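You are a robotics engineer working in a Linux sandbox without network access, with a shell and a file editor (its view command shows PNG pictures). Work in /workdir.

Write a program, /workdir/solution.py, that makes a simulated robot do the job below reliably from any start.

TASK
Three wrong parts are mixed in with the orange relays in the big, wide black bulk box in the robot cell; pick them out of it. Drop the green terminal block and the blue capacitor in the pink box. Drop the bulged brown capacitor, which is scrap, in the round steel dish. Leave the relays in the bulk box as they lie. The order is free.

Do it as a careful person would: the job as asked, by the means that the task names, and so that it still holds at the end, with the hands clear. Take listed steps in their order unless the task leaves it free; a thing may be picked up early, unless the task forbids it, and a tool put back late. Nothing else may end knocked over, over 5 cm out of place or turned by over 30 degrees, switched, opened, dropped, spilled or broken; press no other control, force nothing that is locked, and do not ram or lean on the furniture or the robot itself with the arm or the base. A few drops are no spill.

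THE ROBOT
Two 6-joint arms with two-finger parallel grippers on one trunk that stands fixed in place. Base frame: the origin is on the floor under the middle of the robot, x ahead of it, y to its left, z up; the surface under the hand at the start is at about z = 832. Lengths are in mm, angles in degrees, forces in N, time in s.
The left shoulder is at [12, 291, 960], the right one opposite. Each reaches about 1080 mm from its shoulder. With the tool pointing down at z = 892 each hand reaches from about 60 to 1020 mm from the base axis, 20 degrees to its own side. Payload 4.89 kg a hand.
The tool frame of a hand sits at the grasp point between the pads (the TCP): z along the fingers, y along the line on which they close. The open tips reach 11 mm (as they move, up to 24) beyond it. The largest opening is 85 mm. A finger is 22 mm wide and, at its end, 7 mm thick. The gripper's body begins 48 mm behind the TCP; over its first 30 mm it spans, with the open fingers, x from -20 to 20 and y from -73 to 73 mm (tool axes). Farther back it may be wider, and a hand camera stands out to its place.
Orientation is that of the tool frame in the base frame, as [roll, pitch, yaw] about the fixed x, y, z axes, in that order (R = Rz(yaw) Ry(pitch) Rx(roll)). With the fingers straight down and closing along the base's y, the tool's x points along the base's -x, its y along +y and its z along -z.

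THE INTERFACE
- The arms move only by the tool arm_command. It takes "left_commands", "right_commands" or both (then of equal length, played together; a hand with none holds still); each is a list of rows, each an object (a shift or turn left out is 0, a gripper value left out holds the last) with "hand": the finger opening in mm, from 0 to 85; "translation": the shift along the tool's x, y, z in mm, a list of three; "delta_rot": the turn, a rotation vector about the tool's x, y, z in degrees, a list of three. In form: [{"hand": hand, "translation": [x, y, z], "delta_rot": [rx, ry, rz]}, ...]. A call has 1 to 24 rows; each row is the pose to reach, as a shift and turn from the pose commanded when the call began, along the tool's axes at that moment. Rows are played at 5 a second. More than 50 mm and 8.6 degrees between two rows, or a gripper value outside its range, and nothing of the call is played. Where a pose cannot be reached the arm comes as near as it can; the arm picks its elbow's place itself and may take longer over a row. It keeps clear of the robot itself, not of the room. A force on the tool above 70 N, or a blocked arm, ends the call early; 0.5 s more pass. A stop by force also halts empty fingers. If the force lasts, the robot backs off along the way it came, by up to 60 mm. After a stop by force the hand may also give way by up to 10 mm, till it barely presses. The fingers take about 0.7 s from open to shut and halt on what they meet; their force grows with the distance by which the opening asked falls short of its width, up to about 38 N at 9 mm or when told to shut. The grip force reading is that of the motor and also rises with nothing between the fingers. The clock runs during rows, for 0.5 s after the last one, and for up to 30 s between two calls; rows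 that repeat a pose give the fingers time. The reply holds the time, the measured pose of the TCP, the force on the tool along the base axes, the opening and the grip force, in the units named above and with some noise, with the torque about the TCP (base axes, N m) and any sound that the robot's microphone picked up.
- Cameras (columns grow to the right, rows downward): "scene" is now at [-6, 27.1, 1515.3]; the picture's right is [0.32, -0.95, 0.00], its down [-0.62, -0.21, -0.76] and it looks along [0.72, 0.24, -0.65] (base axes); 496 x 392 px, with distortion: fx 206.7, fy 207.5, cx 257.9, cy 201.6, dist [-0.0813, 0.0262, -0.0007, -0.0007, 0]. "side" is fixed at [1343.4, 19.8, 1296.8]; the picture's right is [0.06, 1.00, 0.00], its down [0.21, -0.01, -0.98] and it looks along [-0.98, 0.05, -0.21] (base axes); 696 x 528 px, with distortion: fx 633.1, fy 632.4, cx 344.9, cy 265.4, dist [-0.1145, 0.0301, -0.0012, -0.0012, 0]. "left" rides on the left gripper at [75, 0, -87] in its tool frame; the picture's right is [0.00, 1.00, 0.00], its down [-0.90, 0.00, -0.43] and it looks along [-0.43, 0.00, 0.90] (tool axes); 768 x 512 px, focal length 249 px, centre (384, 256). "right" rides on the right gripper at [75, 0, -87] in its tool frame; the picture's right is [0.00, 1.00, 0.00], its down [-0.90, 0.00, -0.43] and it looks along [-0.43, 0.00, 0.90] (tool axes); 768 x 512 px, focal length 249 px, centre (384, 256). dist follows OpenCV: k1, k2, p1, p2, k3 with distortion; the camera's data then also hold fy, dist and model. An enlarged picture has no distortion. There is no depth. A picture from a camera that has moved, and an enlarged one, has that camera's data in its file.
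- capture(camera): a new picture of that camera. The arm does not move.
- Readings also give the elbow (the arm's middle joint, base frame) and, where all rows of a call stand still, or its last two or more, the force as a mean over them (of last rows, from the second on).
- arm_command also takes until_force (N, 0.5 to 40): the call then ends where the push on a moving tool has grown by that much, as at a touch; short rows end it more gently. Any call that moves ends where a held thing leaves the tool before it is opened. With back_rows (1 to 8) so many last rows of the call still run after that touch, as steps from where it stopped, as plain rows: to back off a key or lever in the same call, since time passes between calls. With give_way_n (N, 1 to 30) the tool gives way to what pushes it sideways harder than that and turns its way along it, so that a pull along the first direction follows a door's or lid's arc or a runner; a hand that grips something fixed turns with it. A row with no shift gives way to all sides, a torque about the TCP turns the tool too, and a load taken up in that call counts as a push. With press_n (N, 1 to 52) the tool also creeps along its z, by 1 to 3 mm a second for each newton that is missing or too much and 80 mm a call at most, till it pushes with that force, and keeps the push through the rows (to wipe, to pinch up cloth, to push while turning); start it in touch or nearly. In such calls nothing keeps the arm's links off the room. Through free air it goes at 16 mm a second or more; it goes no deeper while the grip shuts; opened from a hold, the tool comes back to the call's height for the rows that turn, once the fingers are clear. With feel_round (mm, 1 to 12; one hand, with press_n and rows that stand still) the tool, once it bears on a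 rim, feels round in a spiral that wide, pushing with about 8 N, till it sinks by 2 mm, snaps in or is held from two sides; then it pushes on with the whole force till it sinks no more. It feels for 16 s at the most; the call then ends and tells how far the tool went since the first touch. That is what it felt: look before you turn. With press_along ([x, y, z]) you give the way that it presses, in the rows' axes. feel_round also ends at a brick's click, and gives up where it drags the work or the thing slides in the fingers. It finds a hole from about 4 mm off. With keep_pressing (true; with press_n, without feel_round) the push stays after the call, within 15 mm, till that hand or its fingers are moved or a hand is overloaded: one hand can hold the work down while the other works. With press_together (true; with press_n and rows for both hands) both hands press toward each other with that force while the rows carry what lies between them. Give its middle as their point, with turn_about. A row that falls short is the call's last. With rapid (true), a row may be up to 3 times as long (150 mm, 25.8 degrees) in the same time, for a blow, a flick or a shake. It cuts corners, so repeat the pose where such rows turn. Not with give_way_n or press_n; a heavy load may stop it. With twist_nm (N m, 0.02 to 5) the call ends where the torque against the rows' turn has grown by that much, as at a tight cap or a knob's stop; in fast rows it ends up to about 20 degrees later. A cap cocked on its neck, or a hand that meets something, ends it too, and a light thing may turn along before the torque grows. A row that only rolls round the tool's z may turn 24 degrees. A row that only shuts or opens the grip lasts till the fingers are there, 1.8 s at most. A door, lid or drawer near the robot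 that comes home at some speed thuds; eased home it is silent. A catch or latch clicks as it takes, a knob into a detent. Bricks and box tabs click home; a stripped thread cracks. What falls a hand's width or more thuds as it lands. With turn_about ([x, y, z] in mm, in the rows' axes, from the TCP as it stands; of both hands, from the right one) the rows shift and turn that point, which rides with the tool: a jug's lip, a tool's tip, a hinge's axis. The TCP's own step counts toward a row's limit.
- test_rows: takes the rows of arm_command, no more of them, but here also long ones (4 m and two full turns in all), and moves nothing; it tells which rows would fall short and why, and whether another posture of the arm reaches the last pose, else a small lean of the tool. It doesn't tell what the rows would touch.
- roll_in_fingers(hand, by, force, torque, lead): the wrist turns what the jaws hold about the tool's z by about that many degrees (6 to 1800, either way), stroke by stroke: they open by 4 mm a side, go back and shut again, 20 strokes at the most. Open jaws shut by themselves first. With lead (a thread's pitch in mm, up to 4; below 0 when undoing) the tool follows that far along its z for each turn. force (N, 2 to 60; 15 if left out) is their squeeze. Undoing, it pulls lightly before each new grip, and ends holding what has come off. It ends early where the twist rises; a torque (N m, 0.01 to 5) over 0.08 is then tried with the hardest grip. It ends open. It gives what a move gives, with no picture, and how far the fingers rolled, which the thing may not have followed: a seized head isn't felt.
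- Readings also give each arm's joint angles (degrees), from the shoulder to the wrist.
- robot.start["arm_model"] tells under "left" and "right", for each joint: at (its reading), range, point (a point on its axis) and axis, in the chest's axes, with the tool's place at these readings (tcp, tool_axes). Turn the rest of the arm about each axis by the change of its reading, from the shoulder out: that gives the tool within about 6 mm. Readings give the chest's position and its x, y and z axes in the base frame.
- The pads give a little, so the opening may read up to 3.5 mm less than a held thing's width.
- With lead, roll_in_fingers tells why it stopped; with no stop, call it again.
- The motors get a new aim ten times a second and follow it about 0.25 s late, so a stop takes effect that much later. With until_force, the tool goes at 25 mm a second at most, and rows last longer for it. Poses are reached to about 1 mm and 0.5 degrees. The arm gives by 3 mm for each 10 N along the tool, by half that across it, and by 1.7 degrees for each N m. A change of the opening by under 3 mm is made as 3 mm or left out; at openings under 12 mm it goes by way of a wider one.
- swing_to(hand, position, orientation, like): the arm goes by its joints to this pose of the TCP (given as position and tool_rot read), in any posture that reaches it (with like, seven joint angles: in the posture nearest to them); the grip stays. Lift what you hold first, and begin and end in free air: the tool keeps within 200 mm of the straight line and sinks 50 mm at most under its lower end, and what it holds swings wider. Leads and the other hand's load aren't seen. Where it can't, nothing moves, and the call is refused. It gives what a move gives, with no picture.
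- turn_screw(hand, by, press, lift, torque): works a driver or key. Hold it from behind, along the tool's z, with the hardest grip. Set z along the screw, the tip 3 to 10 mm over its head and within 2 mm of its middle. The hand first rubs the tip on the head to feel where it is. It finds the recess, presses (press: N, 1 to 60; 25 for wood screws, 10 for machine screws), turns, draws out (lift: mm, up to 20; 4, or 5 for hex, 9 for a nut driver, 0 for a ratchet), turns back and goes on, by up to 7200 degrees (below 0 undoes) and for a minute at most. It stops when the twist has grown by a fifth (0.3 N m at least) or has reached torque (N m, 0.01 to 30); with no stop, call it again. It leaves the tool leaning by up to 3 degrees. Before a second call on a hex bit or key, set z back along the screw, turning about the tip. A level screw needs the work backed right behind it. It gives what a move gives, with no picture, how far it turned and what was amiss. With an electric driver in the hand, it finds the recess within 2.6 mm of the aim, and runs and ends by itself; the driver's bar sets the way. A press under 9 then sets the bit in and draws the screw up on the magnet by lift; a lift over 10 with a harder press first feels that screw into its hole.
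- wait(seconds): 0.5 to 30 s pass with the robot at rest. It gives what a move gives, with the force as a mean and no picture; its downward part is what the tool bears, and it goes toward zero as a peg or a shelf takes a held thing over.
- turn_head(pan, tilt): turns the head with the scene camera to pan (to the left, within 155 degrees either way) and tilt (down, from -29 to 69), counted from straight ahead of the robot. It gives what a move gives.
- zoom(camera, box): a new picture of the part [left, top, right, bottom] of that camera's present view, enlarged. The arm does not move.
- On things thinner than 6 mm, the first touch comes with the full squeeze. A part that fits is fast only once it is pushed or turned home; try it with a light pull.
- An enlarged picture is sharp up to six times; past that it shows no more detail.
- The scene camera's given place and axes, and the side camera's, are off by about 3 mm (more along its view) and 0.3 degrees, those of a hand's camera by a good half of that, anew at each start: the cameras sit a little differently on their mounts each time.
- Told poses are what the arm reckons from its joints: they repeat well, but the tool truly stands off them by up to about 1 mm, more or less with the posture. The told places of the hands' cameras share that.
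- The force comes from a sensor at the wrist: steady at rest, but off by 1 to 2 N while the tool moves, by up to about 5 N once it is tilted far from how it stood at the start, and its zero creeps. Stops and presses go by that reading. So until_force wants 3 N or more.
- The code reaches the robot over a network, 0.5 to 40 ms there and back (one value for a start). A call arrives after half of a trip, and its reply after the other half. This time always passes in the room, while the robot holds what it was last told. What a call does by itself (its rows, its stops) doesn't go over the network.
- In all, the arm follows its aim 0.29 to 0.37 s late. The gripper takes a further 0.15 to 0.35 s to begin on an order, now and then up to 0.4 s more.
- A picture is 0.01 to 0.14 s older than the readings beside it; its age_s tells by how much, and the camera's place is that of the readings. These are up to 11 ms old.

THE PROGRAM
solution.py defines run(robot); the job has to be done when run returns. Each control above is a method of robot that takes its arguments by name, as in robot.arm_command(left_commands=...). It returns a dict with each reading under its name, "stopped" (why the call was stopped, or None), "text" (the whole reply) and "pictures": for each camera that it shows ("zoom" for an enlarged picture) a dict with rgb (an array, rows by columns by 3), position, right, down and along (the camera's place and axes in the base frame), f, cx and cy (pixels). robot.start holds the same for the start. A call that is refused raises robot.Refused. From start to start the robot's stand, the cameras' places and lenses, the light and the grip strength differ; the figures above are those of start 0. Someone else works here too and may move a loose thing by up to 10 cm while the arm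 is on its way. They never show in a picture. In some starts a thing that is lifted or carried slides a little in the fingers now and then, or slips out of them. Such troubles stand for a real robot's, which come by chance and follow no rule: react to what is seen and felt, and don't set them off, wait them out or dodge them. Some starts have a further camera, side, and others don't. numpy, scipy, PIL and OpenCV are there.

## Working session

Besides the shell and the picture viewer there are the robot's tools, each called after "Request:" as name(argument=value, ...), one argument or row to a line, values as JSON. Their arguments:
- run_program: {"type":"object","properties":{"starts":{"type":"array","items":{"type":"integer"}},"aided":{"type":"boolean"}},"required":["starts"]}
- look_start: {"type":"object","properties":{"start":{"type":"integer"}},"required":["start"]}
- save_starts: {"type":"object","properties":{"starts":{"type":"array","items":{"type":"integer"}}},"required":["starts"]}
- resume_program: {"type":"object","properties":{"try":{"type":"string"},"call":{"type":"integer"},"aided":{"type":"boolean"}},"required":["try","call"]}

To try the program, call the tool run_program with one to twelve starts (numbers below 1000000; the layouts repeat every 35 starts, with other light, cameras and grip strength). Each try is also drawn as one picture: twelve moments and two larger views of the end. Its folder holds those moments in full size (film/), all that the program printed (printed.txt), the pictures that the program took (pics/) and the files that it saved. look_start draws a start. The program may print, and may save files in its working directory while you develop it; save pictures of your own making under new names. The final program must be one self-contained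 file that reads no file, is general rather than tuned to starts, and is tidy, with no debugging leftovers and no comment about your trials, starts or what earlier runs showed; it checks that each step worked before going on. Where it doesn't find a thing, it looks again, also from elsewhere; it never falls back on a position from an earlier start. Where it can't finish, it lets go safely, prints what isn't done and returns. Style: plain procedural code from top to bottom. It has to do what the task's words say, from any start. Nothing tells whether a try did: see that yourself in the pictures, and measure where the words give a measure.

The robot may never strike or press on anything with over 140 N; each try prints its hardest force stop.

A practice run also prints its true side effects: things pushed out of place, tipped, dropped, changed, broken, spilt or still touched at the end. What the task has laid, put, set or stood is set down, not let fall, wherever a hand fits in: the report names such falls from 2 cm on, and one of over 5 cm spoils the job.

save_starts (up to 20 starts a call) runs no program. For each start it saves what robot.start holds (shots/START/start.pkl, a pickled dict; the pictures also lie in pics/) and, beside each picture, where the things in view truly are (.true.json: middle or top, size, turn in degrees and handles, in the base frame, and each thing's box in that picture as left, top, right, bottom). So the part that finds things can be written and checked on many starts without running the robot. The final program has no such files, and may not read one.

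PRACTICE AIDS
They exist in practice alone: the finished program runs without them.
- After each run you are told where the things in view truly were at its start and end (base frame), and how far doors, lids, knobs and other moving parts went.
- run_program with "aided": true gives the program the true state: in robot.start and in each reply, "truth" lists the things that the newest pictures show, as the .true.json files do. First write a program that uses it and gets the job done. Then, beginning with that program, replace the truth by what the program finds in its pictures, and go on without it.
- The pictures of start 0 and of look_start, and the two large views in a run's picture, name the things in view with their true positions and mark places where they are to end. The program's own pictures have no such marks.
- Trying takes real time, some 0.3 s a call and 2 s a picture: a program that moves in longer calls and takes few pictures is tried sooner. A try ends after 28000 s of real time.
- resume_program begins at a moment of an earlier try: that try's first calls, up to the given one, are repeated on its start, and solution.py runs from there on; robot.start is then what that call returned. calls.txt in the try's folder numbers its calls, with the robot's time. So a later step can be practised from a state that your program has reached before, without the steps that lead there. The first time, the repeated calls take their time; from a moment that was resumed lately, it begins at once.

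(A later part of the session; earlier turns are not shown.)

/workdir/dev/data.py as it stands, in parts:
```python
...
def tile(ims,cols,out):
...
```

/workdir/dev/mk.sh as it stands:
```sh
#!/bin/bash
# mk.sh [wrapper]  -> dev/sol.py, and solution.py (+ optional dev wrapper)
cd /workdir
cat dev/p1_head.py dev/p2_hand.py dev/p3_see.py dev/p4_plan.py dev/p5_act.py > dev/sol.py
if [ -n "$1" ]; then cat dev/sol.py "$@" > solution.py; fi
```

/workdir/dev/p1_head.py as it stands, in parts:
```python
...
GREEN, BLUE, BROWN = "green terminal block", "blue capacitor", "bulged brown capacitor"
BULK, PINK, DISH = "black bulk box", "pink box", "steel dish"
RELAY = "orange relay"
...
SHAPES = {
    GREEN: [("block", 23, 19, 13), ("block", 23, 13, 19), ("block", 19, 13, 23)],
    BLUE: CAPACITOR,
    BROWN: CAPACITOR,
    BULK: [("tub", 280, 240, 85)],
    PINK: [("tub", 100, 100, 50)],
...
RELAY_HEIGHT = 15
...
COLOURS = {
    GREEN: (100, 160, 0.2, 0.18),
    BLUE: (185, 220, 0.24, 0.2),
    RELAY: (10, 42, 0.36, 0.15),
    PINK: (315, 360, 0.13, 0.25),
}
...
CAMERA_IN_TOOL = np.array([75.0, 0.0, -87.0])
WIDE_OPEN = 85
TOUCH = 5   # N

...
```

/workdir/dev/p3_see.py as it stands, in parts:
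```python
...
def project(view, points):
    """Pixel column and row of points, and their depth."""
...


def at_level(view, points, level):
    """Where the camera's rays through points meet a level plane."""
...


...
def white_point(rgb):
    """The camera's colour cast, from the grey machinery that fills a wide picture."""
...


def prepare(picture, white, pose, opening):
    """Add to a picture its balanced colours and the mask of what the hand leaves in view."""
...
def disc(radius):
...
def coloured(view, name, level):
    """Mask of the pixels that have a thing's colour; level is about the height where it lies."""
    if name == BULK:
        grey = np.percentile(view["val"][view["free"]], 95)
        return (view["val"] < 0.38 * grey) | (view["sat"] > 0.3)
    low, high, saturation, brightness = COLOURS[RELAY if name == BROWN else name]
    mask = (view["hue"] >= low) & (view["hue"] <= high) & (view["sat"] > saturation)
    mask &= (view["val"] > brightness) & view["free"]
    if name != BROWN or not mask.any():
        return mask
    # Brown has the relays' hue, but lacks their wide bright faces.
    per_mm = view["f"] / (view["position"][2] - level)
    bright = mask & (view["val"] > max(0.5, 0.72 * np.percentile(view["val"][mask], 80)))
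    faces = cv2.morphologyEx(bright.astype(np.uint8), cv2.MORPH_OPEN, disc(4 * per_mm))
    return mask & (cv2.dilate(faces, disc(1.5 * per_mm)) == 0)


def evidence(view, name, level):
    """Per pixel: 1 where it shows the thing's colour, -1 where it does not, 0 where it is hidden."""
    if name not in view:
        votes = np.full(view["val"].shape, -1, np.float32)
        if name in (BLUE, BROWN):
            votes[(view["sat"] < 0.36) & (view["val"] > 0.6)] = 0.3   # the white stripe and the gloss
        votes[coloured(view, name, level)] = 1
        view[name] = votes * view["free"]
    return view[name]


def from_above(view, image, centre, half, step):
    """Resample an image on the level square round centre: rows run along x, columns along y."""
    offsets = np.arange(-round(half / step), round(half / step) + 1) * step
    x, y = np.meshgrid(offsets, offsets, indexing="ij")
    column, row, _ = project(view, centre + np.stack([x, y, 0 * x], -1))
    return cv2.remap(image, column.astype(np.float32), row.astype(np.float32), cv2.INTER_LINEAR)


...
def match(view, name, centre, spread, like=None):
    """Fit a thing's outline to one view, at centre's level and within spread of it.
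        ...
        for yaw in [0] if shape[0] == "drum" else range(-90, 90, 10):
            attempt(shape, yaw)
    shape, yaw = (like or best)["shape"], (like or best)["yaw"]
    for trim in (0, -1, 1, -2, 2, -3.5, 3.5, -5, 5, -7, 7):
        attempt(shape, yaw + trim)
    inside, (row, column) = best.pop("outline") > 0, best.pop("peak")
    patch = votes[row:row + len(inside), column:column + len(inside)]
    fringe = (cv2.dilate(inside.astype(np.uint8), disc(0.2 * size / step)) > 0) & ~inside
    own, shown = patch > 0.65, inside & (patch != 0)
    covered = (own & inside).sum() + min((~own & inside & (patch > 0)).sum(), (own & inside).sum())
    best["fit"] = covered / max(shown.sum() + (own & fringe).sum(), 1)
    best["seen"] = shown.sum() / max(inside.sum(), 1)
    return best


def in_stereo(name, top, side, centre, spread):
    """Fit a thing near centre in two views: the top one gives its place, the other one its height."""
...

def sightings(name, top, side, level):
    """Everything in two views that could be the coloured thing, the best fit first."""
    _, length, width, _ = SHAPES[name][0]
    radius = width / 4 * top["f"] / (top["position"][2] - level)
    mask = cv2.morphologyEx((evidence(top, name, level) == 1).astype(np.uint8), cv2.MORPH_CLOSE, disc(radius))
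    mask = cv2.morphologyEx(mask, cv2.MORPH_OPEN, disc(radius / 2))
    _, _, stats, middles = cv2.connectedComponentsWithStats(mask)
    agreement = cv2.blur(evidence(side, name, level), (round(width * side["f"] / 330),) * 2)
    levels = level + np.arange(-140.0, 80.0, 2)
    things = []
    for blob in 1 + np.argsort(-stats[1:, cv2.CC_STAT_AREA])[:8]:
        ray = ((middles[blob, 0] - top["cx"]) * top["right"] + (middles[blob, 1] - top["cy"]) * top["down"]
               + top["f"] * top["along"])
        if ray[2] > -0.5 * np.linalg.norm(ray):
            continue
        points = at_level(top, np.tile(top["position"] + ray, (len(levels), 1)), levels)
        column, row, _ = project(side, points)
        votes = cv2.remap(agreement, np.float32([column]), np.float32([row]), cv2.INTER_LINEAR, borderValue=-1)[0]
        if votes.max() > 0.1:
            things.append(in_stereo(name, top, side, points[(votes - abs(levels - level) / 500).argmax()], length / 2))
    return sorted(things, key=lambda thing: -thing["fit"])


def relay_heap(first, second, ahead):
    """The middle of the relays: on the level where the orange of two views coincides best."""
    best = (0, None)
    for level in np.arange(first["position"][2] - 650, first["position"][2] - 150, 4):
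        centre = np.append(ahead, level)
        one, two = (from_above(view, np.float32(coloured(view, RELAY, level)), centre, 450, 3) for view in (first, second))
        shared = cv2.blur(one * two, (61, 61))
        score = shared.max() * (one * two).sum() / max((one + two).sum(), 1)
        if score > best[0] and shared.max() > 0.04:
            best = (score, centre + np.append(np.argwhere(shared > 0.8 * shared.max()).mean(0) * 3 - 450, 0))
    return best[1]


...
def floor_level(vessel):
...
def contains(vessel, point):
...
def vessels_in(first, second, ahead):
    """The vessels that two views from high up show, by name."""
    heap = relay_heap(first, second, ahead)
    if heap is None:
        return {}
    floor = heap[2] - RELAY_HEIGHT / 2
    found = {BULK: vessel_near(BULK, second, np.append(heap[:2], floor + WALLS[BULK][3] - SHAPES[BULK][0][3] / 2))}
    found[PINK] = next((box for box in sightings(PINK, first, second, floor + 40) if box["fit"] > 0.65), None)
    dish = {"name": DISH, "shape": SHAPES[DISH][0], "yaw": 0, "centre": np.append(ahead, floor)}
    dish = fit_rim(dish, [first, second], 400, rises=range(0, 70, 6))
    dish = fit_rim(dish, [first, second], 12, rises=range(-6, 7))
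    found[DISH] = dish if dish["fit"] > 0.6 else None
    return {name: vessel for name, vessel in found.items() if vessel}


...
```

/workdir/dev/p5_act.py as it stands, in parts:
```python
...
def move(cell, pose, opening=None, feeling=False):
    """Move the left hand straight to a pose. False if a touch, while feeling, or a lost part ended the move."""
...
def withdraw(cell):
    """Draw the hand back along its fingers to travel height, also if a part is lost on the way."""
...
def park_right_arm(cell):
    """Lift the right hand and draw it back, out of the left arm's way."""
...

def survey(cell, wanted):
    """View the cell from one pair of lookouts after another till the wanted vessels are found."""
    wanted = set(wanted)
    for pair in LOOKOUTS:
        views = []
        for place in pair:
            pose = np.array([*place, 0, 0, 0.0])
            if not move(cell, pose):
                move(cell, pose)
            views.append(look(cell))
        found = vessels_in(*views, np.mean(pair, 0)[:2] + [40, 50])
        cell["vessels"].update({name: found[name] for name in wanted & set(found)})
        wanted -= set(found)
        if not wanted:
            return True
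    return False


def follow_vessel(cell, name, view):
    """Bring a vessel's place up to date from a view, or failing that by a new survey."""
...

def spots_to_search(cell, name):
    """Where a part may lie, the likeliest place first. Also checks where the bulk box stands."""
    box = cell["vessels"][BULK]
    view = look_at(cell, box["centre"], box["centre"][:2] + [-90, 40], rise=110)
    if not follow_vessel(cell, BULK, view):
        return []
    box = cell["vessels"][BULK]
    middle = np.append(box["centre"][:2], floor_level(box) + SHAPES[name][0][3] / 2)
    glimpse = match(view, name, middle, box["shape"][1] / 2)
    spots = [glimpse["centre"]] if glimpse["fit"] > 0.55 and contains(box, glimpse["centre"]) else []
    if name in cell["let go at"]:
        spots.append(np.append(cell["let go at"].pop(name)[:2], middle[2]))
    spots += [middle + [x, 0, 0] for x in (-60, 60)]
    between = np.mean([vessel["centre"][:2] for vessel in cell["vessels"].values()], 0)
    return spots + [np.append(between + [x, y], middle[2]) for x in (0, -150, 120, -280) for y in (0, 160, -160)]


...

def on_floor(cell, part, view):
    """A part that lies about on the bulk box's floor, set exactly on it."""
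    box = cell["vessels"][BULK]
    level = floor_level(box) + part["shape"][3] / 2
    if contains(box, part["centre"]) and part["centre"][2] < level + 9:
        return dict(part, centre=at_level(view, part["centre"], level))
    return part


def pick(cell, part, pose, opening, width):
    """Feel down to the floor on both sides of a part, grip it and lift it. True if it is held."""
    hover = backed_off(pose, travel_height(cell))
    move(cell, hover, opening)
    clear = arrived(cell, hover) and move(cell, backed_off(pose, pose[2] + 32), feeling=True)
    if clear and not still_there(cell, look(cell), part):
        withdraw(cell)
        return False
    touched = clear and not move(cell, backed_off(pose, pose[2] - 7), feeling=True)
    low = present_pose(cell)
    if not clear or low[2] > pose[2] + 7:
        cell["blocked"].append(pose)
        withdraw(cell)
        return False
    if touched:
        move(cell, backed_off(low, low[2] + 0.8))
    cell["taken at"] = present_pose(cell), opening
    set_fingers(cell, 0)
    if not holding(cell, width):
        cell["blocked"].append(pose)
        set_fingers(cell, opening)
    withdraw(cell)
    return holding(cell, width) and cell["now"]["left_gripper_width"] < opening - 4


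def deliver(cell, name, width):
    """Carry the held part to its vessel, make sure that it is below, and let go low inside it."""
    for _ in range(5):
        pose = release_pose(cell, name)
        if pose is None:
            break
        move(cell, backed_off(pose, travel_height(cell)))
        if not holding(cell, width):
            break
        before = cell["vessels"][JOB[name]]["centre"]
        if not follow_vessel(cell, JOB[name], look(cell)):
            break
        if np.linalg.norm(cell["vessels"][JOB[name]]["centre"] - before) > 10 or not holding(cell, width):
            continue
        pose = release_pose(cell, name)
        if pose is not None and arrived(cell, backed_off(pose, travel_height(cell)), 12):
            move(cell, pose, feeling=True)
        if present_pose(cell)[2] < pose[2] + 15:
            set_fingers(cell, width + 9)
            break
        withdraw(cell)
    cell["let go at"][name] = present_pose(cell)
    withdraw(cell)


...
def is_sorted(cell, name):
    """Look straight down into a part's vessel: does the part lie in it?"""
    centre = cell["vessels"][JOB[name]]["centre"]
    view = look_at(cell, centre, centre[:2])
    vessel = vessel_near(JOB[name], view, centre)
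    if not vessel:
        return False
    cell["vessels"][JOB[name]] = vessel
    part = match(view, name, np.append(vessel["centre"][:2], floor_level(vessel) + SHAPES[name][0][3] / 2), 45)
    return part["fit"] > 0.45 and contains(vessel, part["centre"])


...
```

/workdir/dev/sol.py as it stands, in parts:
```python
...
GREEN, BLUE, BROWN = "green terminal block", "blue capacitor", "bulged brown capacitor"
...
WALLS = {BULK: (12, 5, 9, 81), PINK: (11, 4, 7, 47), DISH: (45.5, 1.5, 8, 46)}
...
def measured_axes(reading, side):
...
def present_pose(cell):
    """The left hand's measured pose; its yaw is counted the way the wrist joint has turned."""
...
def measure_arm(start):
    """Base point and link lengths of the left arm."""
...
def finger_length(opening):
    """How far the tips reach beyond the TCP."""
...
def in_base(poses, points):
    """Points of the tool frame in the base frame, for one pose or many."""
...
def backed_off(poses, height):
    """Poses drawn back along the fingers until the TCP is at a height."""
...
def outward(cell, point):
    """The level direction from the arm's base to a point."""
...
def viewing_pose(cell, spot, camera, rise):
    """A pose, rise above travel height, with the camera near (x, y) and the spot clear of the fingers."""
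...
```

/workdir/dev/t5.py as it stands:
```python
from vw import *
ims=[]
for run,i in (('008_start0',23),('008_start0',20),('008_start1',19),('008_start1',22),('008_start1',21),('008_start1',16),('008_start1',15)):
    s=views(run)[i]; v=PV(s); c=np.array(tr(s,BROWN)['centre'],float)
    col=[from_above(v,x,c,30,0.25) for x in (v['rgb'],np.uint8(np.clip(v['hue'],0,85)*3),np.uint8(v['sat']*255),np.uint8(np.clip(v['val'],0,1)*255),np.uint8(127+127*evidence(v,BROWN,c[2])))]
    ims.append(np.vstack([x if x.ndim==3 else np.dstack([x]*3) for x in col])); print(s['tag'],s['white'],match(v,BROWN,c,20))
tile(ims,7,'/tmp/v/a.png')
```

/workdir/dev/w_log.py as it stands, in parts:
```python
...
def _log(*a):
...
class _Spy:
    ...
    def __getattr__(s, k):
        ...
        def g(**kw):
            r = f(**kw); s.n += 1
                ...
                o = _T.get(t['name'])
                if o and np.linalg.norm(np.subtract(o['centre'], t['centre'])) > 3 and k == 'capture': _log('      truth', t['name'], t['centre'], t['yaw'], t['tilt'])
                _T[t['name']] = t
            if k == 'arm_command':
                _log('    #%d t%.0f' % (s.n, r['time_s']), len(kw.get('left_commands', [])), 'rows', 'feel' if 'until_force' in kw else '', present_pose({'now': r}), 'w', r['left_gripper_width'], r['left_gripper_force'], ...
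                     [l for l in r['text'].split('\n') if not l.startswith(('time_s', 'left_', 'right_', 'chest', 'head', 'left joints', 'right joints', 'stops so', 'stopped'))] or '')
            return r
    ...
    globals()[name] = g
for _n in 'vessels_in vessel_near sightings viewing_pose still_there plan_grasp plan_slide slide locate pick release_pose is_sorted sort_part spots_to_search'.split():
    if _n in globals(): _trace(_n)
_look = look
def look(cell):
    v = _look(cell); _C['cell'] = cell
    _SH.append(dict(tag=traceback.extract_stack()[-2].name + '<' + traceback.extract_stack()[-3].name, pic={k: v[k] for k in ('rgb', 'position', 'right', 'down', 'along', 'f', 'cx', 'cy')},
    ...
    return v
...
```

View /tmp/v/a.png

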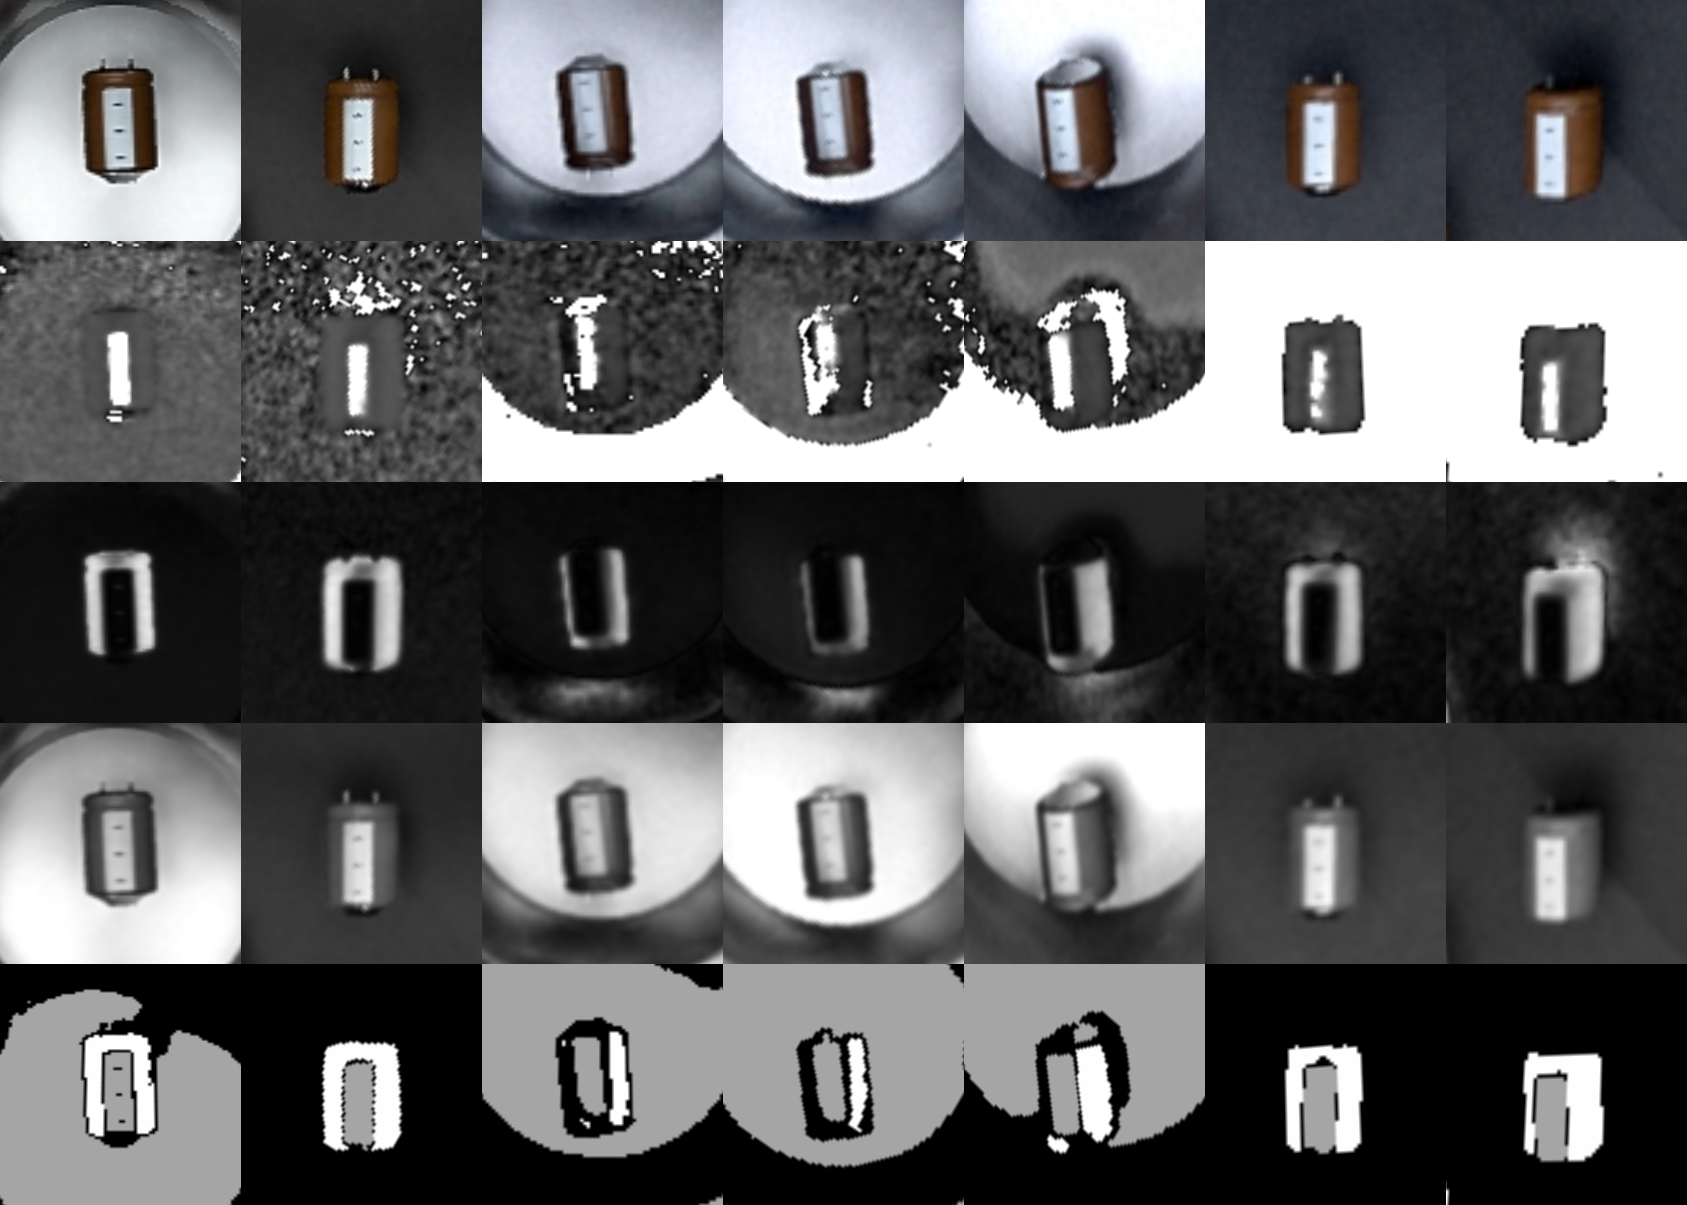

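```bash
cd /workdir; python3 - <<'E'
s=open('dev/p3_see.py').read()
a=s.index('def evidence'); b=s.index('def from_above')
s=s[:a]+'''def evidence(view, name, level):
    """Per pixel: 1 where it shows the thing's colour, -1 where it does not, 0 where it is hidden."""
    if name not in view:
        colour = np.uint8(coloured(view, name, level))
        votes = np.full(colour.shape, -1, np.float32)
        if name in (BLUE, BROWN):
            # A capacitor has a white stripe, which counts half.
            per_mm = view["f"] / (view["position"][2] - level)
            stripe = cv2.morphologyEx(view["val"], cv2.MORPH_TOPHAT, disc(6 * per_mm)) > 0.15
            stripe = stripe & (view["sat"] < 0.36) & cv2.dilate(colour, disc(9 * per_mm))
            votes[cv2.morphologyEx(colour | stripe, cv2.MORPH_CLOSE, disc(1.5 * per_mm)) > 0] = 0.5
        votes[colour > 0] = 1
        view[name] = votes * view["free"]
    return view[name]


'''+s[b:]
s=s.replace('''    own, shown = patch > 0.65, inside & (patch != 0)
    covered = (own & inside).sum() + min((~own & inside & (patch > 0)).sum(), (own & inside).sum())
''','''    own, shown = patch > 0.75, inside & (patch != 0)
    covered = min((inside & (patch > 0)).sum(), 3 * (inside & own).sum())
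''')
a=s.index('def sightings'); b=s.index('def relay_heap')
s=s[:a]+'''def blobs(view, name, level):
    """Where the larger patches of a thing's colour lie, if they are at that level."""
    radius = SHAPES[name][0][2] / 8 * view["f"] / (view["position"][2] - level)
    mask = cv2.morphologyEx(np.uint8(evidence(view, name, level) > 0), cv2.MORPH_OPEN, disc(radius))
    _, _, stats, middles = cv2.connectedComponentsWithStats(mask)
    column, row = middles[1 + np.argsort(-stats[1:, cv2.CC_STAT_AREA])[:10]].T
    rays = np.outer(column - view["cx"], view["right"]) + np.outer(row - view["cy"], view["down"])
    rays += view["f"] * view["along"]
    return at_level(view, view["position"] + rays[rays[:, 2] < -0.5 * np.linalg.norm(rays, axis=1)], level)


def glimpses(view, name, level):
    """What one view shows that could be a part lying at that level, the best fit first."""
    parts = [match(view, name, point, 14) for point in blobs(view, name, level)]
    return sorted((part for part in parts if part["fit"] > 0.4), key=lambda part: -part["fit"])


def sightings(name, top, side, level):
    """What two views agree on as being the coloured thing, the best fit first."""
    _, length, width, _ = SHAPES[name][0]
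    agreement = cv2.blur(evidence(side, name, level), (round(width * side["f"] / 330),) * 2)
    levels = level + np.arange(-140.0, 80.0, 2)
    things = []
    for point in blobs(top, name, level):
        points = at_level(top, np.tile(point, (len(levels), 1)), levels)
        column, row, _ = project(side, points)
        votes = cv2.remap(agreement, np.float32([column]), np.float32([row]), cv2.INTER_LINEAR, borderValue=-1)[0]
        if votes.max() > 0:
            things.append(in_stereo(name, top, side, points[(votes - abs(levels - level) / 500).argmax()], length / 2))
    things = [thing for thing in things if thing["fit"] > 0.62 and thing["seen"] > 0.5]
    return sorted(things, key=lambda thing: -thing["fit"])


'''+s[b:]
s=s.replace('''next((box for box in sightings(PINK, first, second, floor + 40) if box["fit"] > 0.65), None)''','''next(iter(sightings(PINK, first, second, floor + 40)), None)''')
s=s.replace('''    floor = heap[2] - RELAY_HEIGHT / 2
''','''    floor = heap[2] - 0.6 * RELAY_HEIGHT
''')
s=s.replace('''    low, high, saturation, brightness = COLOURS[RELAY if name == BROWN else name]
    mask = (view["hue"] >= low) & (view["hue"] <= high) & (view["sat"] > saturation)
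    mask &= (view["val"] > brightness) & view["free"]
''','''    low, high, saturation, brightness = COLOURS[RELAY if name == BROWN else name]
    mask = (view["hue"] >= low) & (view["hue"] <= high) & (view["val"] > brightness) & view["free"]
    mask &= view["sat"] > saturation * np.maximum(1, 0.3 / (view["val"] + 0.01))
''')
open('dev/p3_see.py','w').write(s)
h=open('dev/p1_head.py').read()
h=h.replace("RELAY: (10, 42, 0.36, 0.15)","RELAY: (6, 42, 0.28, 0.15)")
h=h.replace("WIDE_OPEN = 85\n","AHEAD_OF_FINGERS = [144, 0, 624, 320]   # the part of the hand camera's view that is enlarged\nWIDE_OPEN = 85\n")
open('dev/p1_head.py','w').write(h)

s=open('dev/p5_act.py').read()
a=s.index('def look(cell)'); b=s.index('def survey')
s=s[:a]+'''def look(cell, enlarged=False):
    """A new view from the left hand's camera."""
    if enlarged:
        picture = cell["robot"].zoom(camera="left", box=AHEAD_OF_FINGERS)["pictures"]["zoom"]
    else:
        picture = cell["robot"].capture(camera="left")["pictures"]["left"]
    if "white" not in cell:
        cell["white"] = white_point(picture["rgb"])
    return prepare(picture, cell["white"], present_pose(cell), cell["now"]["left_gripper_width"])


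def look_at(cell, spot, offset=(0, 0), rise=0):
    """Open the empty hand and view a spot from above, with the camera about that far aside."""
    move(cell, viewing_pose(cell, spot, spot[:2] + offset, rise), WIDE_OPEN)
    return look(cell, enlarged=True)


'''+s[b:]
a=s.index('def spots_to_search'); b=s.index('def on_floor')
s=s[:a]+'''def likely_spots(cell, name):
    """Search from high up, the bulk box first and then all round, and yield where the part seems to lie."""
    level = floor_level(cell["vessels"][BULK]) + SHAPES[name][0][3] / 2
    box = cell["vessels"][BULK]["centre"][:2]
    between = np.mean([vessel["centre"][:2] for vessel in cell["vessels"].values()], 0)
    for place in [box, between, box + [-60, 0], box + [60, 0], *(between + product((-200, 0, 120), (-120, 160)))]:
        view = look_at(cell, np.append(place, level), (-60, 0), rise=110)
        if place is box and not follow_vessel(cell, BULK, view):
            return
        yield from (part["centre"] for part in glimpses(view, name, level)[:2])
        if name in cell["let go at"]:
            yield np.append(cell["let go at"].pop(name), level)


def locate(cell, name):
    """Find a part in two close views, one of them from right above. Returns it and that view, or None."""
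    for spot in likely_spots(cell, name):
        for _ in range(3):
            box = cell["vessels"][BULK]
            aside = box["centre"][:2] - spot[:2]
            if not contains(box, spot) or np.linalg.norm(aside) < 60:
                aside = -outward(cell, spot)
            side = look_at(cell, spot, 90 * aside / np.linalg.norm(aside))
            top = look_at(cell, spot)
            parts = sightings(name, top, side, spot[2])
            if not parts:
                break
            if np.linalg.norm(parts[0]["centre"] - spot) < 20:
                return on_floor(cell, parts[0], top), top
            spot = parts[0]["centre"]
    return None


'''+s[b:]
s=s.replace('''cell["let go at"][name] = present_pose(cell)
''','''cell["let go at"][name] = present_pose(cell)[:2]
''')
s=s.replace("view = look_at(cell, centre, centre[:2])","view = look_at(cell, centre)")
s=s.replace('''    part = match(view, name, np.append(vessel["centre"][:2], floor_level(vessel) + SHAPES[name][0][3] / 2), 45)
    return part["fit"] > 0.45 and contains(vessel, part["centre"])
''','''    level = floor_level(vessel) + SHAPES[name][0][3] / 2
    return any(contains(vessel, part["centre"]) for part in glimpses(view, name, level))
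''')
s=s.replace("move(cell, backed_off(low, low[2] + 0.8))","move(cell, backed_off(low, low[2] + 0.4 + finger_length(width) - finger_length(opening)))")
open('dev/p5_act.py','w').write(s)
w=open('dev/w_log.py').read()
w=w.replace("def look(cell):\n    v = _look(cell)","def look(cell, enlarged=False):\n    v = _look(cell, enlarged)").replace(' spots_to_search',' glimpses').replace("and k == 'capture'","and k in ('capture', 'zoom')").replace("r['stopped'] or ''","(r['stopped'] or '')[:90]")
open('dev/w_log.py','w').write(w)
E
dev/mk.sh dev/w_log.py; python3 dev/t5.py | cut -c1-250
```

```text
look_at<is_sorted [1. 1. 1.] {'score': np.float32(846.48376), 'name': 'bulged brown capacitor', 'shape': ('roller', 28, 18, 18), 'yaw': 3, 'centre': array([612.5, 100.5, 957. ]), 'fit': np.float64(0.7541684480547243), 'seen': np.float64(0.99871904355
look_at<locate [1. 1. 1.] {'score': np.float32(1413.2075), 'name': 'bulged brown capacitor', 'shape': ('roller', 28, 18, 18), 'yaw': -1, 'centre': array([ 691.4, -135. ,  949. ]), 'fit': np.float64(0.8940623665100385), 'seen': np.float64(1.0)}
look_at<is_sorted [0.9 1.  1.1] {'score': np.float32(480.75677), 'name': 'bulged brown capacitor', 'shape': ('roller', 28, 18, 18), 'yaw': 3, 'centre': array([689.9,  -2.4, 957. ]), 'fit': np.float64(0.4974025974025974), 'seen': np.float64(0.99782986
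look_at<locate [0.9 1.  1.1] {'score': np.float32(312.3692), 'name': 'bulged brown capacitor', 'shape': ('roller', 28, 18, 18), 'yaw': 12, 'centre': array([692.3,  -1.5, 957. ]), 'fit': np.float64(0.49112169770463404), 'seen': np.float64(1.0)}
look_at<locate [0.9 1.  1.1] {'score': np.float32(770.7827), 'name': 'bulged brown capacitor', 'shape': ('roller', 28, 18, 18), 'yaw': 0, 'centre': array([686.6,  -3.4, 957. ]), 'fit': np.float64(0.7598290598290598), 'seen': np.float64(0.999572832123
look_at<locate [0.9 1.  1.1] {'score': np.float32(1312.8289), 'name': 'bulged brown capacitor', 'shape': ('roller', 28, 18, 18), 'yaw': -1, 'centre': array([ 742.4, -235.5,  949. ]), 'fit': np.float64(0.8887934735938171), 'seen': np.float64(1.0)}
look_at<locate [0.9 1.  1.1] {'score': np.float32(1432.3525), 'name': 'bulged brown capacitor', 'shape': ('roller', 28, 18, 18), 'yaw': 0, 'centre': array([ 742.4, -236. ,  949. ]), 'fit': np.float64(0.896037494674052), 'seen': np.float64(0.998286937
```

Request:
run_program(
  starts=[1,8,19,23],
  aided=true,
)

```text
start 1: the program crashed; ended at 24 s after 10 calls; force stops 0; side effects: none; picture: runs/009_start1/film.png
truly, at the start (base frame, mm): green terminal block middle [730.0, -170.0, 946.0], turned 90.0 degrees; pink antistatic box middle [808.0, 128.0, 988.0], turned 90.0 degrees; blue capacitor middle [684.0, -210.0, 949.0], turned 90.0 degrees; bulged brown capacitor middle [739.0, -235.0, 949.0], turned 90.0 degrees; steel dish middle [670.0, 0.0, 969.0], turned 90.0 degrees; orange relay middle [645.0, -143.0, 947.0], turned 4.0 degrees; orange relay middle [650.0, -305.0, 947.0], turned 171.0 degrees
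truly, at the end (base frame, mm): green terminal block middle [730.0, -170.0, 946.0], turned 90.0 degrees; pink antistatic box middle [808.0, 128.0, 988.0], turned 90.0 degrees; blue capacitor middle [684.0, -210.0, 949.0], turned 90.0 degrees; bulged brown capacitor middle [739.0, -235.0, 949.0], turned 90.0 degrees; steel dish middle [670.0, 0.0, 969.0], turned 90.0 degrees; orange relay middle [645.0, -143.0, 947.0], turned 4.0 degrees; orange relay middle [789.0, -140.0, 947.0], turned -152.0 degrees; black bulk box middle [750.0, -225.0, 978.0], turned 90.0 degrees; orange relay middle [793.0, -180.0, 947.0], turned -89.0 degrees; orange relay middle [844.0, -153.0, 947.0], turned 148.0 degrees; orange relay middle [650.0, -305.0, 947.0], turned 171.0 degrees; orange relay middle [840.0, -201.0, 947.0], turned 177.0 degrees; narrow white tray middle [920.0, 50.0, 953.0], turned 90.0 degrees; orange relay middle [711.0, -309.0, 947.0], turned -113.0 degrees; orange relay middle [773.0, -282.0, 947.0], turned 96.0 degrees; orange relay middle [748.0, -302.0, 947.0], turned -75.0 degrees
Traceback (most recent call last):
  File "solution.py", line 901, in run
    _run(_Spy(robot))
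    ~~~~^^^^^^^^^^^^^
  File "solution.py", line 840, in run
    if name in to_do and {BULK, JOB[name]} <= set(cell["vessels"]) and sort_part(cell, name):
                                                                       ~~~~~~~~~^^^^^^^^^^^^
  File "solution.py", line 886, in g
    t = time.time(); r = f(*a, **k)
                         ~^^^^^^^^^
  File "solution.py", line 814, in sort_part
    found = locate(cell, name)
  File "solution.py", line 886, in g
    t = time.time(); r = f(*a, **k)
                         ~^^^^^^^^^
  File "solution.py", line 712, in locate
    for spot in likely_spots(cell, name):
                ~~~~~~~~~~~~^^^^^^^^^^^^
  File "solution.py", line 701, in likely_spots
    for place in [box, between, box + [-60, 0], box + [60, 0], *(between + product((-200, 0, 120), (-120, 160)))]:
                                                                 ~~~~~~~~^~~~~~~~~~~~~~~~~~~~~~~~~~~~~~~~~~~~~~
TypeError: unsupported operand type(s) for +: 'float' and 'itertools.product'

start 8: the program crashed; ended at 11 s after 6 calls; force stops 0; side effects: none; picture: runs/009_start8/film.png
truly, at the start (base frame, mm): green terminal block middle [680.0, -120.0, 946.0], turned 90.0 degrees; pink antistatic box middle [758.0, 178.0, 988.0], turned 90.0 degrees; blue capacitor middle [634.0, -160.0, 949.0], turned 90.0 degrees; bulged brown capacitor middle [689.0, -185.0, 949.0], turned 90.0 degrees; steel dish middle [620.0, 50.0, 969.0], turned 90.0 degrees; orange relay middle [595.0, -93.0, 947.0], turned 4.0 degrees; orange relay middle [600.0, -255.0, 947.0], turned 171.0 degrees
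truly, at the end (base frame, mm): green terminal block middle [680.0, -120.0, 946.0], turned 90.0 degrees; pink antistatic box middle [758.0, 178.0, 988.0], turned 90.0 degrees; blue capacitor middle [634.0, -160.0, 949.0], turned 90.0 degrees; bulged brown capacitor middle [689.0, -185.0, 949.0], turned 90.0 degrees; steel dish middle [620.0, 50.0, 969.0], turned 90.0 degrees; orange relay middle [595.0, -93.0, 947.0], turned 4.0 degrees; black bulk box middle [700.0, -175.0, 978.0], turned 90.0 degrees; orange relay middle [739.0, -90.0, 947.0], turned -152.0 degrees; orange relay middle [743.0, -130.0, 947.0], turned -89.0 degrees; orange relay middle [600.0, -255.0, 947.0], turned 171.0 degrees; orange relay middle [661.0, -259.0, 947.0], turned -113.0 degrees; orange relay middle [723.0, -232.0, 947.0], turned 96.0 degrees; orange relay middle [698.0, -252.0, 947.0], turned -75.0 degrees; orange relay middle [794.0, -103.0, 947.0], turned 148.0 degrees; orange relay middle [754.0, -221.0, 947.0], turned -98.0 degrees; orange relay middle [790.0, -151.0, 947.0], turned 177.0 degrees
Traceback (most recent call last):
  File "solution.py", line 901, in run
    _run(_Spy(robot))
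    ~~~~^^^^^^^^^^^^^
  File "solution.py", line 840, in run
    if name in to_do and {BULK, JOB[name]} <= set(cell["vessels"]) and sort_part(cell, name):
                                                                       ~~~~~~~~~^^^^^^^^^^^^
  File "solution.py", line 886, in g
    t = time.time(); r = f(*a, **k)
                         ~^^^^^^^^^
  File "solution.py", line 814, in sort_part
    found = locate(cell, name)
  File "solution.py", line 886, in g
    t = time.time(); r = f(*a, **k)
                         ~^^^^^^^^^
  File "solution.py", line 712, in locate
    for spot in likely_spots(cell, name):
                ~~~~~~~~~~~~^^^^^^^^^^^^
  File "solution.py", line 701, in likely_spots
    for place in [box, between, box + [-60, 0], box + [60, 0], *(between + product((-200, 0, 120), (-120, 160)))]:
                                                                 ~~~~~~~~^~~~~~~~~~~~~~~~~~~~~~~~~~~~~~~~~~~~~~
TypeError: unsupported operand type(s) for +: 'float' and 'itertools.product'

start 19: the program crashed; ended at 10 s after 6 calls; force stops 0; side effects: none; picture: runs/009_start19/film.png
truly, at the start (base frame, mm): green terminal block middle [680.0, -120.0, 946.0], turned 90.0 degrees; pink antistatic box middle [758.0, 178.0, 988.0], turned 90.0 degrees; blue capacitor middle [634.0, -160.0, 949.0], turned 90.0 degrees; bulged brown capacitor middle [689.0, -185.0, 949.0], turned 90.0 degrees; steel dish middle [620.0, 50.0, 969.0], turned 90.0 degrees
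truly, at the end (base frame, mm): green terminal block middle [680.0, -120.0, 946.0], turned 90.0 degrees; pink antistatic box middle [758.0, 178.0, 988.0], turned 90.0 degrees; blue capacitor middle [634.0, -160.0, 949.0], turned 90.0 degrees; bulged brown capacitor middle [689.0, -185.0, 949.0], turned 90.0 degrees; steel dish middle [620.0, 50.0, 969.0], turned 90.0 degrees; orange relay middle [595.0, -93.0, 947.0], turned 4.0 degrees; black bulk box middle [700.0, -175.0, 978.0], turned 90.0 degrees; orange relay middle [739.0, -90.0, 947.0], turned -152.0 degrees; orange relay middle [743.0, -130.0, 947.0], turned -89.0 degrees; orange relay middle [600.0, -255.0, 947.0], turned 171.0 degrees; orange relay middle [661.0, -259.0, 947.0], turned -113.0 degrees; orange relay middle [723.0, -232.0, 947.0], turned 96.0 degrees; orange relay middle [698.0, -252.0, 947.0], turned -75.0 degrees; orange relay middle [794.0, -103.0, 947.0], turned 148.0 degrees; orange relay middle [754.0, -221.0, 947.0], turned -98.0 degrees; orange relay middle [790.0, -151.0, 947.0], turned 177.0 degrees
Traceback (most recent call last):
  File "solution.py", line 901, in run
    _run(_Spy(robot))
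    ~~~~^^^^^^^^^^^^^
  File "solution.py", line 840, in run
    if name in to_do and {BULK, JOB[name]} <= set(cell["vessels"]) and sort_part(cell, name):
                                                                       ~~~~~~~~~^^^^^^^^^^^^
  File "solution.py", line 886, in g
    t = time.time(); r = f(*a, **k)
                         ~^^^^^^^^^
  File "solution.py", line 814, in sort_part
    found = locate(cell, name)
  File "solution.py", line 886, in g
    t = time.time(); r = f(*a, **k)
                         ~^^^^^^^^^
  File "solution.py", line 712, in locate
    for spot in likely_spots(cell, name):
                ~~~~~~~~~~~~^^^^^^^^^^^^
  File "solution.py", line 701, in likely_spots
    for place in [box, between, box + [-60, 0], box + [60, 0], *(between + product((-200, 0, 120), (-120, 160)))]:
                                                                 ~~~~~~~~^~~~~~~~~~~~~~~~~~~~~~~~~~~~~~~~~~~~~~
TypeError: unsupported operand type(s) for +: 'float' and 'itertools.product'

start 23: the program crashed; ended at 10 s after 6 calls; force stops 0; side effects: none; picture: runs/009_start23/film.png
truly, at the start (base frame, mm): green terminal block middle [680.0, -120.0, 946.0], turned 90.0 degrees; pink antistatic box middle [758.0, 178.0, 988.0], turned 90.0 degrees; blue capacitor middle [634.0, -160.0, 949.0], turned 90.0 degrees; bulged brown capacitor middle [689.0, -185.0, 949.0], turned 90.0 degrees; steel dish middle [620.0, 50.0, 969.0], turned 90.0 degrees; orange relay middle [596.0, -92.0, 947.0], turned 4.0 degrees; orange relay middle [600.0, -254.0, 947.0], turned 171.0 degrees; orange relay middle [661.0, -258.0, 947.0], turned -113.0 degrees; black bulk box middle [700.0, -175.0, 978.0], turned 90.0 degrees; orange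 relay middle [698.0, -252.0, 947.0], turned -75.0 degrees; orange relay middle [724.0, -232.0, 947.0], turned 96.0 degrees; orange relay middle [739.0, -89.0, 947.0], turned -152.0 degrees; orange relay middle [743.0, -130.0, 947.0], turned -89.0 degrees; orange relay middle [754.0, -221.0, 947.0], turned -98.0 degrees; orange relay middle [751.0, -258.0, 947.0], turned -11.0 degrees
truly, at the end (base frame, mm): green terminal block middle [680.0, -120.0, 946.0], turned 90.0 degrees; pink antistatic box middle [758.0, 178.0, 988.0], turned 90.0 degrees; blue capacitor middle [634.0, -160.0, 949.0], turned 90.0 degrees; bulged brown capacitor middle [689.0, -185.0, 949.0], turned 90.0 degrees; steel dish middle [620.0, 50.0, 969.0], turned 90.0 degrees; orange relay middle [596.0, -92.0, 947.0], turned 4.0 degrees; black bulk box middle [700.0, -175.0, 978.0], turned 90.0 degrees; orange relay middle [739.0, -89.0, 947.0], turned -152.0 degrees; orange relay middle [743.0, -130.0, 947.0], turned -89.0 degrees; orange relay middle [600.0, -254.0, 947.0], turned 171.0 degrees; orange relay middle [661.0, -258.0, 947.0], turned -113.0 degrees; orange relay middle [724.0, -232.0, 947.0], turned 96.0 degrees; orange relay middle [698.0, -252.0, 947.0], turned -75.0 degrees; orange relay middle [794.0, -102.0, 947.0], turned 148.0 degrees; orange relay middle [754.0, -221.0, 947.0], turned -98.0 degrees; orange relay middle [790.0, -151.0, 947.0], turned 177.0 degrees
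Traceback (most recent call last):
  File "solution.py", line 901, in run
    _run(_Spy(robot))
    ~~~~^^^^^^^^^^^^^
  File "solution.py", line 840, in run
    if name in to_do and {BULK, JOB[name]} <= set(cell["vessels"]) and sort_part(cell, name):
                                                                       ~~~~~~~~~^^^^^^^^^^^^
  File "solution.py", line 886, in g
    t = time.time(); r = f(*a, **k)
                         ~^^^^^^^^^
  File "solution.py", line 814, in sort_part
    found = locate(cell, name)
  File "solution.py", line 886, in g
    t = time.time(); r = f(*a, **k)
                         ~^^^^^^^^^
  File "solution.py", line 712, in locate
    for spot in likely_spots(cell, name):
                ~~~~~~~~~~~~^^^^^^^^^^^^
  File "solution.py", line 701, in likely_spots
    for place in [box, between, box + [-60, 0], box + [60, 0], *(between + product((-200, 0, 120), (-120, 160)))]:
                                                                 ~~~~~~~~^~~~~~~~~~~~~~~~~~~~~~~~~~~~~~~~~~~~~~
TypeError: unsupported operand type(s) for +: 'float' and 'itertools.product'
```

```bash
cd /workdir; sed -i 's/\*(between + product((-200, 0, 120), (-120, 160)))\]/*(between + list(product((-200, 0, 120), (-120, 160))))]/' dev/p5_act.py
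cat > dev/w_drag.py <<'E'

def _run(robot):
    cell = {"robot": robot, "now": robot.start, "arm": measure_arm(robot.start), "vessels": {}, "blocked": [], "let go at": {}}
    park_right_arm(cell); survey(cell, WALLS)
    def tr(n):
        robot.capture(camera='left'); t = _T[n]; return np.array(t['centre']), t['yaw'], t['tilt'], t['foot_top_z']
    for name, yaw, lean, way, deeper in ((GREEN, 0, (0, 0), (0, -25), 1.5), (GREEN, 0, (20, 0), (0, 25), 1.5), (GREEN, 45, (0, 20), (-25, 0), 1.5), (GREEN, 0, (30, 0), (-20, 0), 3),
                                 (BLUE, 0, (0, 0), (-20, 0), 1.5), (BLUE, 90, (0, 0), (0, -25), 1.5), (BROWN, 0, (20, 0), (0, 25), 1.5), (BROWN, 90, (20, 0), (-20, 0), 1.5)):
        c, y, t, ft = tr(name)
        pose = np.array([0, 0, 0, yaw, *lean], float)
        tips = in_base(pose, np.array([(x, y_, 24) for x in (-11, 11) for y_ in (-7, 7)]))
        low = tips[tips[:, 2] < tips[:, 2].min() + 1].mean(0)
        pose[:3] = np.array([c[0], c[1], 940 + SHAPES[name][0][3]]) - low
        move(cell, backed_off(pose, 1075), 0)
        move(cell, backed_off(pose, pose[2] + 20))
        move(cell, backed_off(pose, pose[2] - 6), feeling=True)
        p = present_pose(cell)
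        move(cell, p - [0, 0, deeper, 0, 0, 0])
        d = np.array([*way, 0]) @ measured_axes(cell['now'], 'left')
        cell['now'] = robot.arm_command(left_commands=[{'translation': (d * k / 8).tolist()} for k in range(1, 9)])
        withdraw(cell)
        c2, y2, t2, _ = tr(name)
        _log('DRAG', name, yaw, lean, way, 'touch dz', p[2] - pose[2], 'moved', c2 - c, y, y2, t2, 'box', _T[BULK]['centre'])
E
dev/mk.sh dev/w_log.py dev/w_drag.py
```

```text
(no output)
```

Request:
run_program(
  starts=[3],
  aided=true,
)

```text
start 3: the program ran to its end; ended at 104 s after 70 calls; force stops 0; side effects: none; picture: runs/010_start3/film.png
truly, at the start (base frame, mm): green terminal block middle [680.0, -70.0, 946.0], turned 90.0 degrees; pink antistatic box middle [758.0, 228.0, 988.0], turned 90.0 degrees; blue capacitor middle [634.0, -110.0, 949.0], turned 90.0 degrees; bulged brown capacitor middle [689.0, -135.0, 949.0], turned 90.0 degrees; steel dish middle [620.0, 100.0, 969.0], turned 90.0 degrees; orange relay middle [600.0, -205.0, 947.0], turned 171.0 degrees; orange relay middle [661.0, -209.0, 947.0], turned -113.0 degrees; orange relay middle [698.0, -202.0, 947.0], turned -75.0 degrees; black bulk box middle [700.0, -125.0, 978.0], turned 90.0 degrees; orange relay middle [595.0, -43.0, 947.0], turned 4.0 degrees; orange relay middle [723.0, -182.0, 947.0], turned 96.0 degrees; orange relay middle [751.0, -209.0, 947.0], turned -11.0 degrees; orange relay middle [754.0, -171.0, 947.0], turned -98.0 degrees; orange relay middle [790.0, -209.0, 947.0], turned 150.0 degrees; orange relay middle [743.0, -80.0, 947.0], turned -89.0 degrees; orange relay middle [785.0, -147.0, 947.0], turned -112.0 degrees
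truly, at the end (base frame, mm): green terminal block middle [634.0, -21.0, 946.0], turned 85.0 degrees; pink antistatic box middle [758.0, 228.0, 988.0], turned 90.0 degrees; blue capacitor middle [607.0, -100.0, 949.0], turned -93.0 degrees; bulged brown capacitor middle [657.0, -105.0, 949.0], turned 85.0 degrees; steel dish middle [620.0, 100.0, 969.0], turned 90.0 degrees; black bulk box middle [689.0, -105.0, 978.0], turned 85.0 degrees; orange relay middle [582.0, -175.0, 947.0], turned 166.0 degrees; orange relay middle [643.0, -184.0, 947.0], turned -118.0 degrees; orange relay middle [680.0, -182.0, 947.0], turned -80.0 degrees; orange relay middle [591.0, -13.0, 947.0], turned -1.0 degrees; orange relay middle [707.0, -163.0, 947.0], turned 91.0 degrees; orange relay middle [735.0, -64.0, 947.0], turned -94.0 degrees; orange relay middle [739.0, -155.0, 947.0], turned -102.0 degrees; orange relay middle [734.0, -23.0, 947.0], turned -157.0 degrees; orange relay middle [733.0, -192.0, 947.0], turned -16.0 degrees; orange relay middle [772.0, -134.0, 947.0], turned -117.0 degrees
```

```bash
cd /workdir; grep -E "DRAG| 8 rows| 1 rows" runs/010_start3/log.txt | cut -c1-220
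```

```text
    #11 t25 1 rows  [680.  -69.8 969.2  -0.   -0.3   0.1] w 0.0 18.7 F [-0.1, 0.2, 1.6]  
    #12 t28 8 rows  [679.8 -95.  969.   -0.   -0.3   0.1] w 0.0 18.7 F [-0.1, 0.7, 0.1]  
DRAG green terminal block 0 (0, 0) (0, -25) touch dz -6.7000000000000455 moved [-18.  25.   0.] 90.0 90.0 90 box [700.0, -125.0, 978.0]
    #19 t34 1 rows  [656.8 -44.7 995.9   0.3  19.9   0.2] w 0.0 19.1 F [-0.6, -1.0, 4.4]  
    #20 t36 8 rows  [656.8 -21.  997.1   0.3  19.8   0.6] w 0.0 18.8 F [-0.5, -4.5, 7.9]  
DRAG green terminal block 0 (20, 0) (0, 25) touch dz 16.785155524555876 moved [-3. 21.  0.] 90.0 86.0 90 box [690.0, -107.0, 978.0]
    #27 t45 1 rows  [662.4 -20.5 979.2  45.2   0.3  19.8] w 0.0 18.4 F [0.0, 0.5, 4.7]  
    #28 t47 8 rows  [638.7 -20.5 979.3  45.2   0.3  19.8] w 0.0 19.1 F [2.4, 1.0, 5.8]  
DRAG green terminal block 45 (0, 20) (-25, 0) touch dz -0.5058286265253855 moved [-24.   0.   0.] 86.0 85.0 90 box [690.0, -107.0, 978.0]
    #35 t56 1 rows  [623.7 -24.8 993.1  -0.1  29.7   0.1] w 0.0 19.0 F [-0.5, -0.8, 6.8]  
    #36 t58 8 rows  [604.2 -23.6 990.6  -0.1  29.8  -0.2] w 0.0 19.1 F [-1.5, -0.6, 3.1]  
DRAG green terminal block 0 (30, 0) (-20, 0) touch dz 14.715390309173472 moved [-1.  3.  0.] 85.0 85.0 90 box [689.0, -105.0, 978.0]
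    #43 t65 1 rows  [624.2 -84.8 981.7  -0.   -0.2   0.1] w 0.0 16.0 F [0.2, 0.6, 3.6]  
    #44 t68 8 rows  [605.2 -85.1 981.7  -0.   -0.1   0.1] w 0.0 16.3 F [3.1, -0.1, 4.7]  
DRAG blue capacitor 0 (0, 0) (-20, 0) touch dz -0.2999999999999545 moved [-18.   0.   0.] 85.0 87.0 90 box [689.0, -105.0, 978.0]
    #51 t76 1 rows  [605.9 -84.7 981.5  90.   -0.   -0.1] w 0.0 16.3 F [0.7, -0.1, 3.4]  
    #52 t79 8 rows  [ 605.8 -110.2  982.    90.    -0.1   -0. ] w 0.0 19.0 F [-1.3, 0.2, 5.2]  
DRAG blue capacitor 90 (0, 0) (0, -25) touch dz -0.5 moved [  1. -15.   0.] 87.0 -93.0 90 box [689.0, -105.0, 978.0]
    #59 t88 1 rows  [ 679.1 -114.3  984.     0.    20.     0.1] w 0.0 16.1 F [-0.7, -1.1, 4.7]  
    #60 t91 8 rows  [679.5 -89.8 982.8   0.   20.    0.1] w 0.0 19.1 F [-1.0, -0.1, 1.7]  
DRAG bulged brown capacitor 0 (20, 0) (0, 25) touch dz -0.21484447544412433 moved [0. 9. 0.] 85.0 85.0 90 box [689.0, -105.0, 978.0]
    #67 t100 1 rows  [ 676.3 -104.8  981.5   90.3   20.2    0. ] w 0.0 18.5 F [0.5, -0.2, 6.9]  
    #68 t102 8 rows  [ 656.6 -104.9  981.6   90.3   20.3    0. ] w 0.0 19.2 F [2.1, -0.3, 7.2]  
DRAG bulged brown capacitor 90 (20, 0) (-20, 0) touch dz -1.2467639021414243 moved [-20.   0.   0.] 85.0 85.0 90 box [689.0, -105.0, 978.0]
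```

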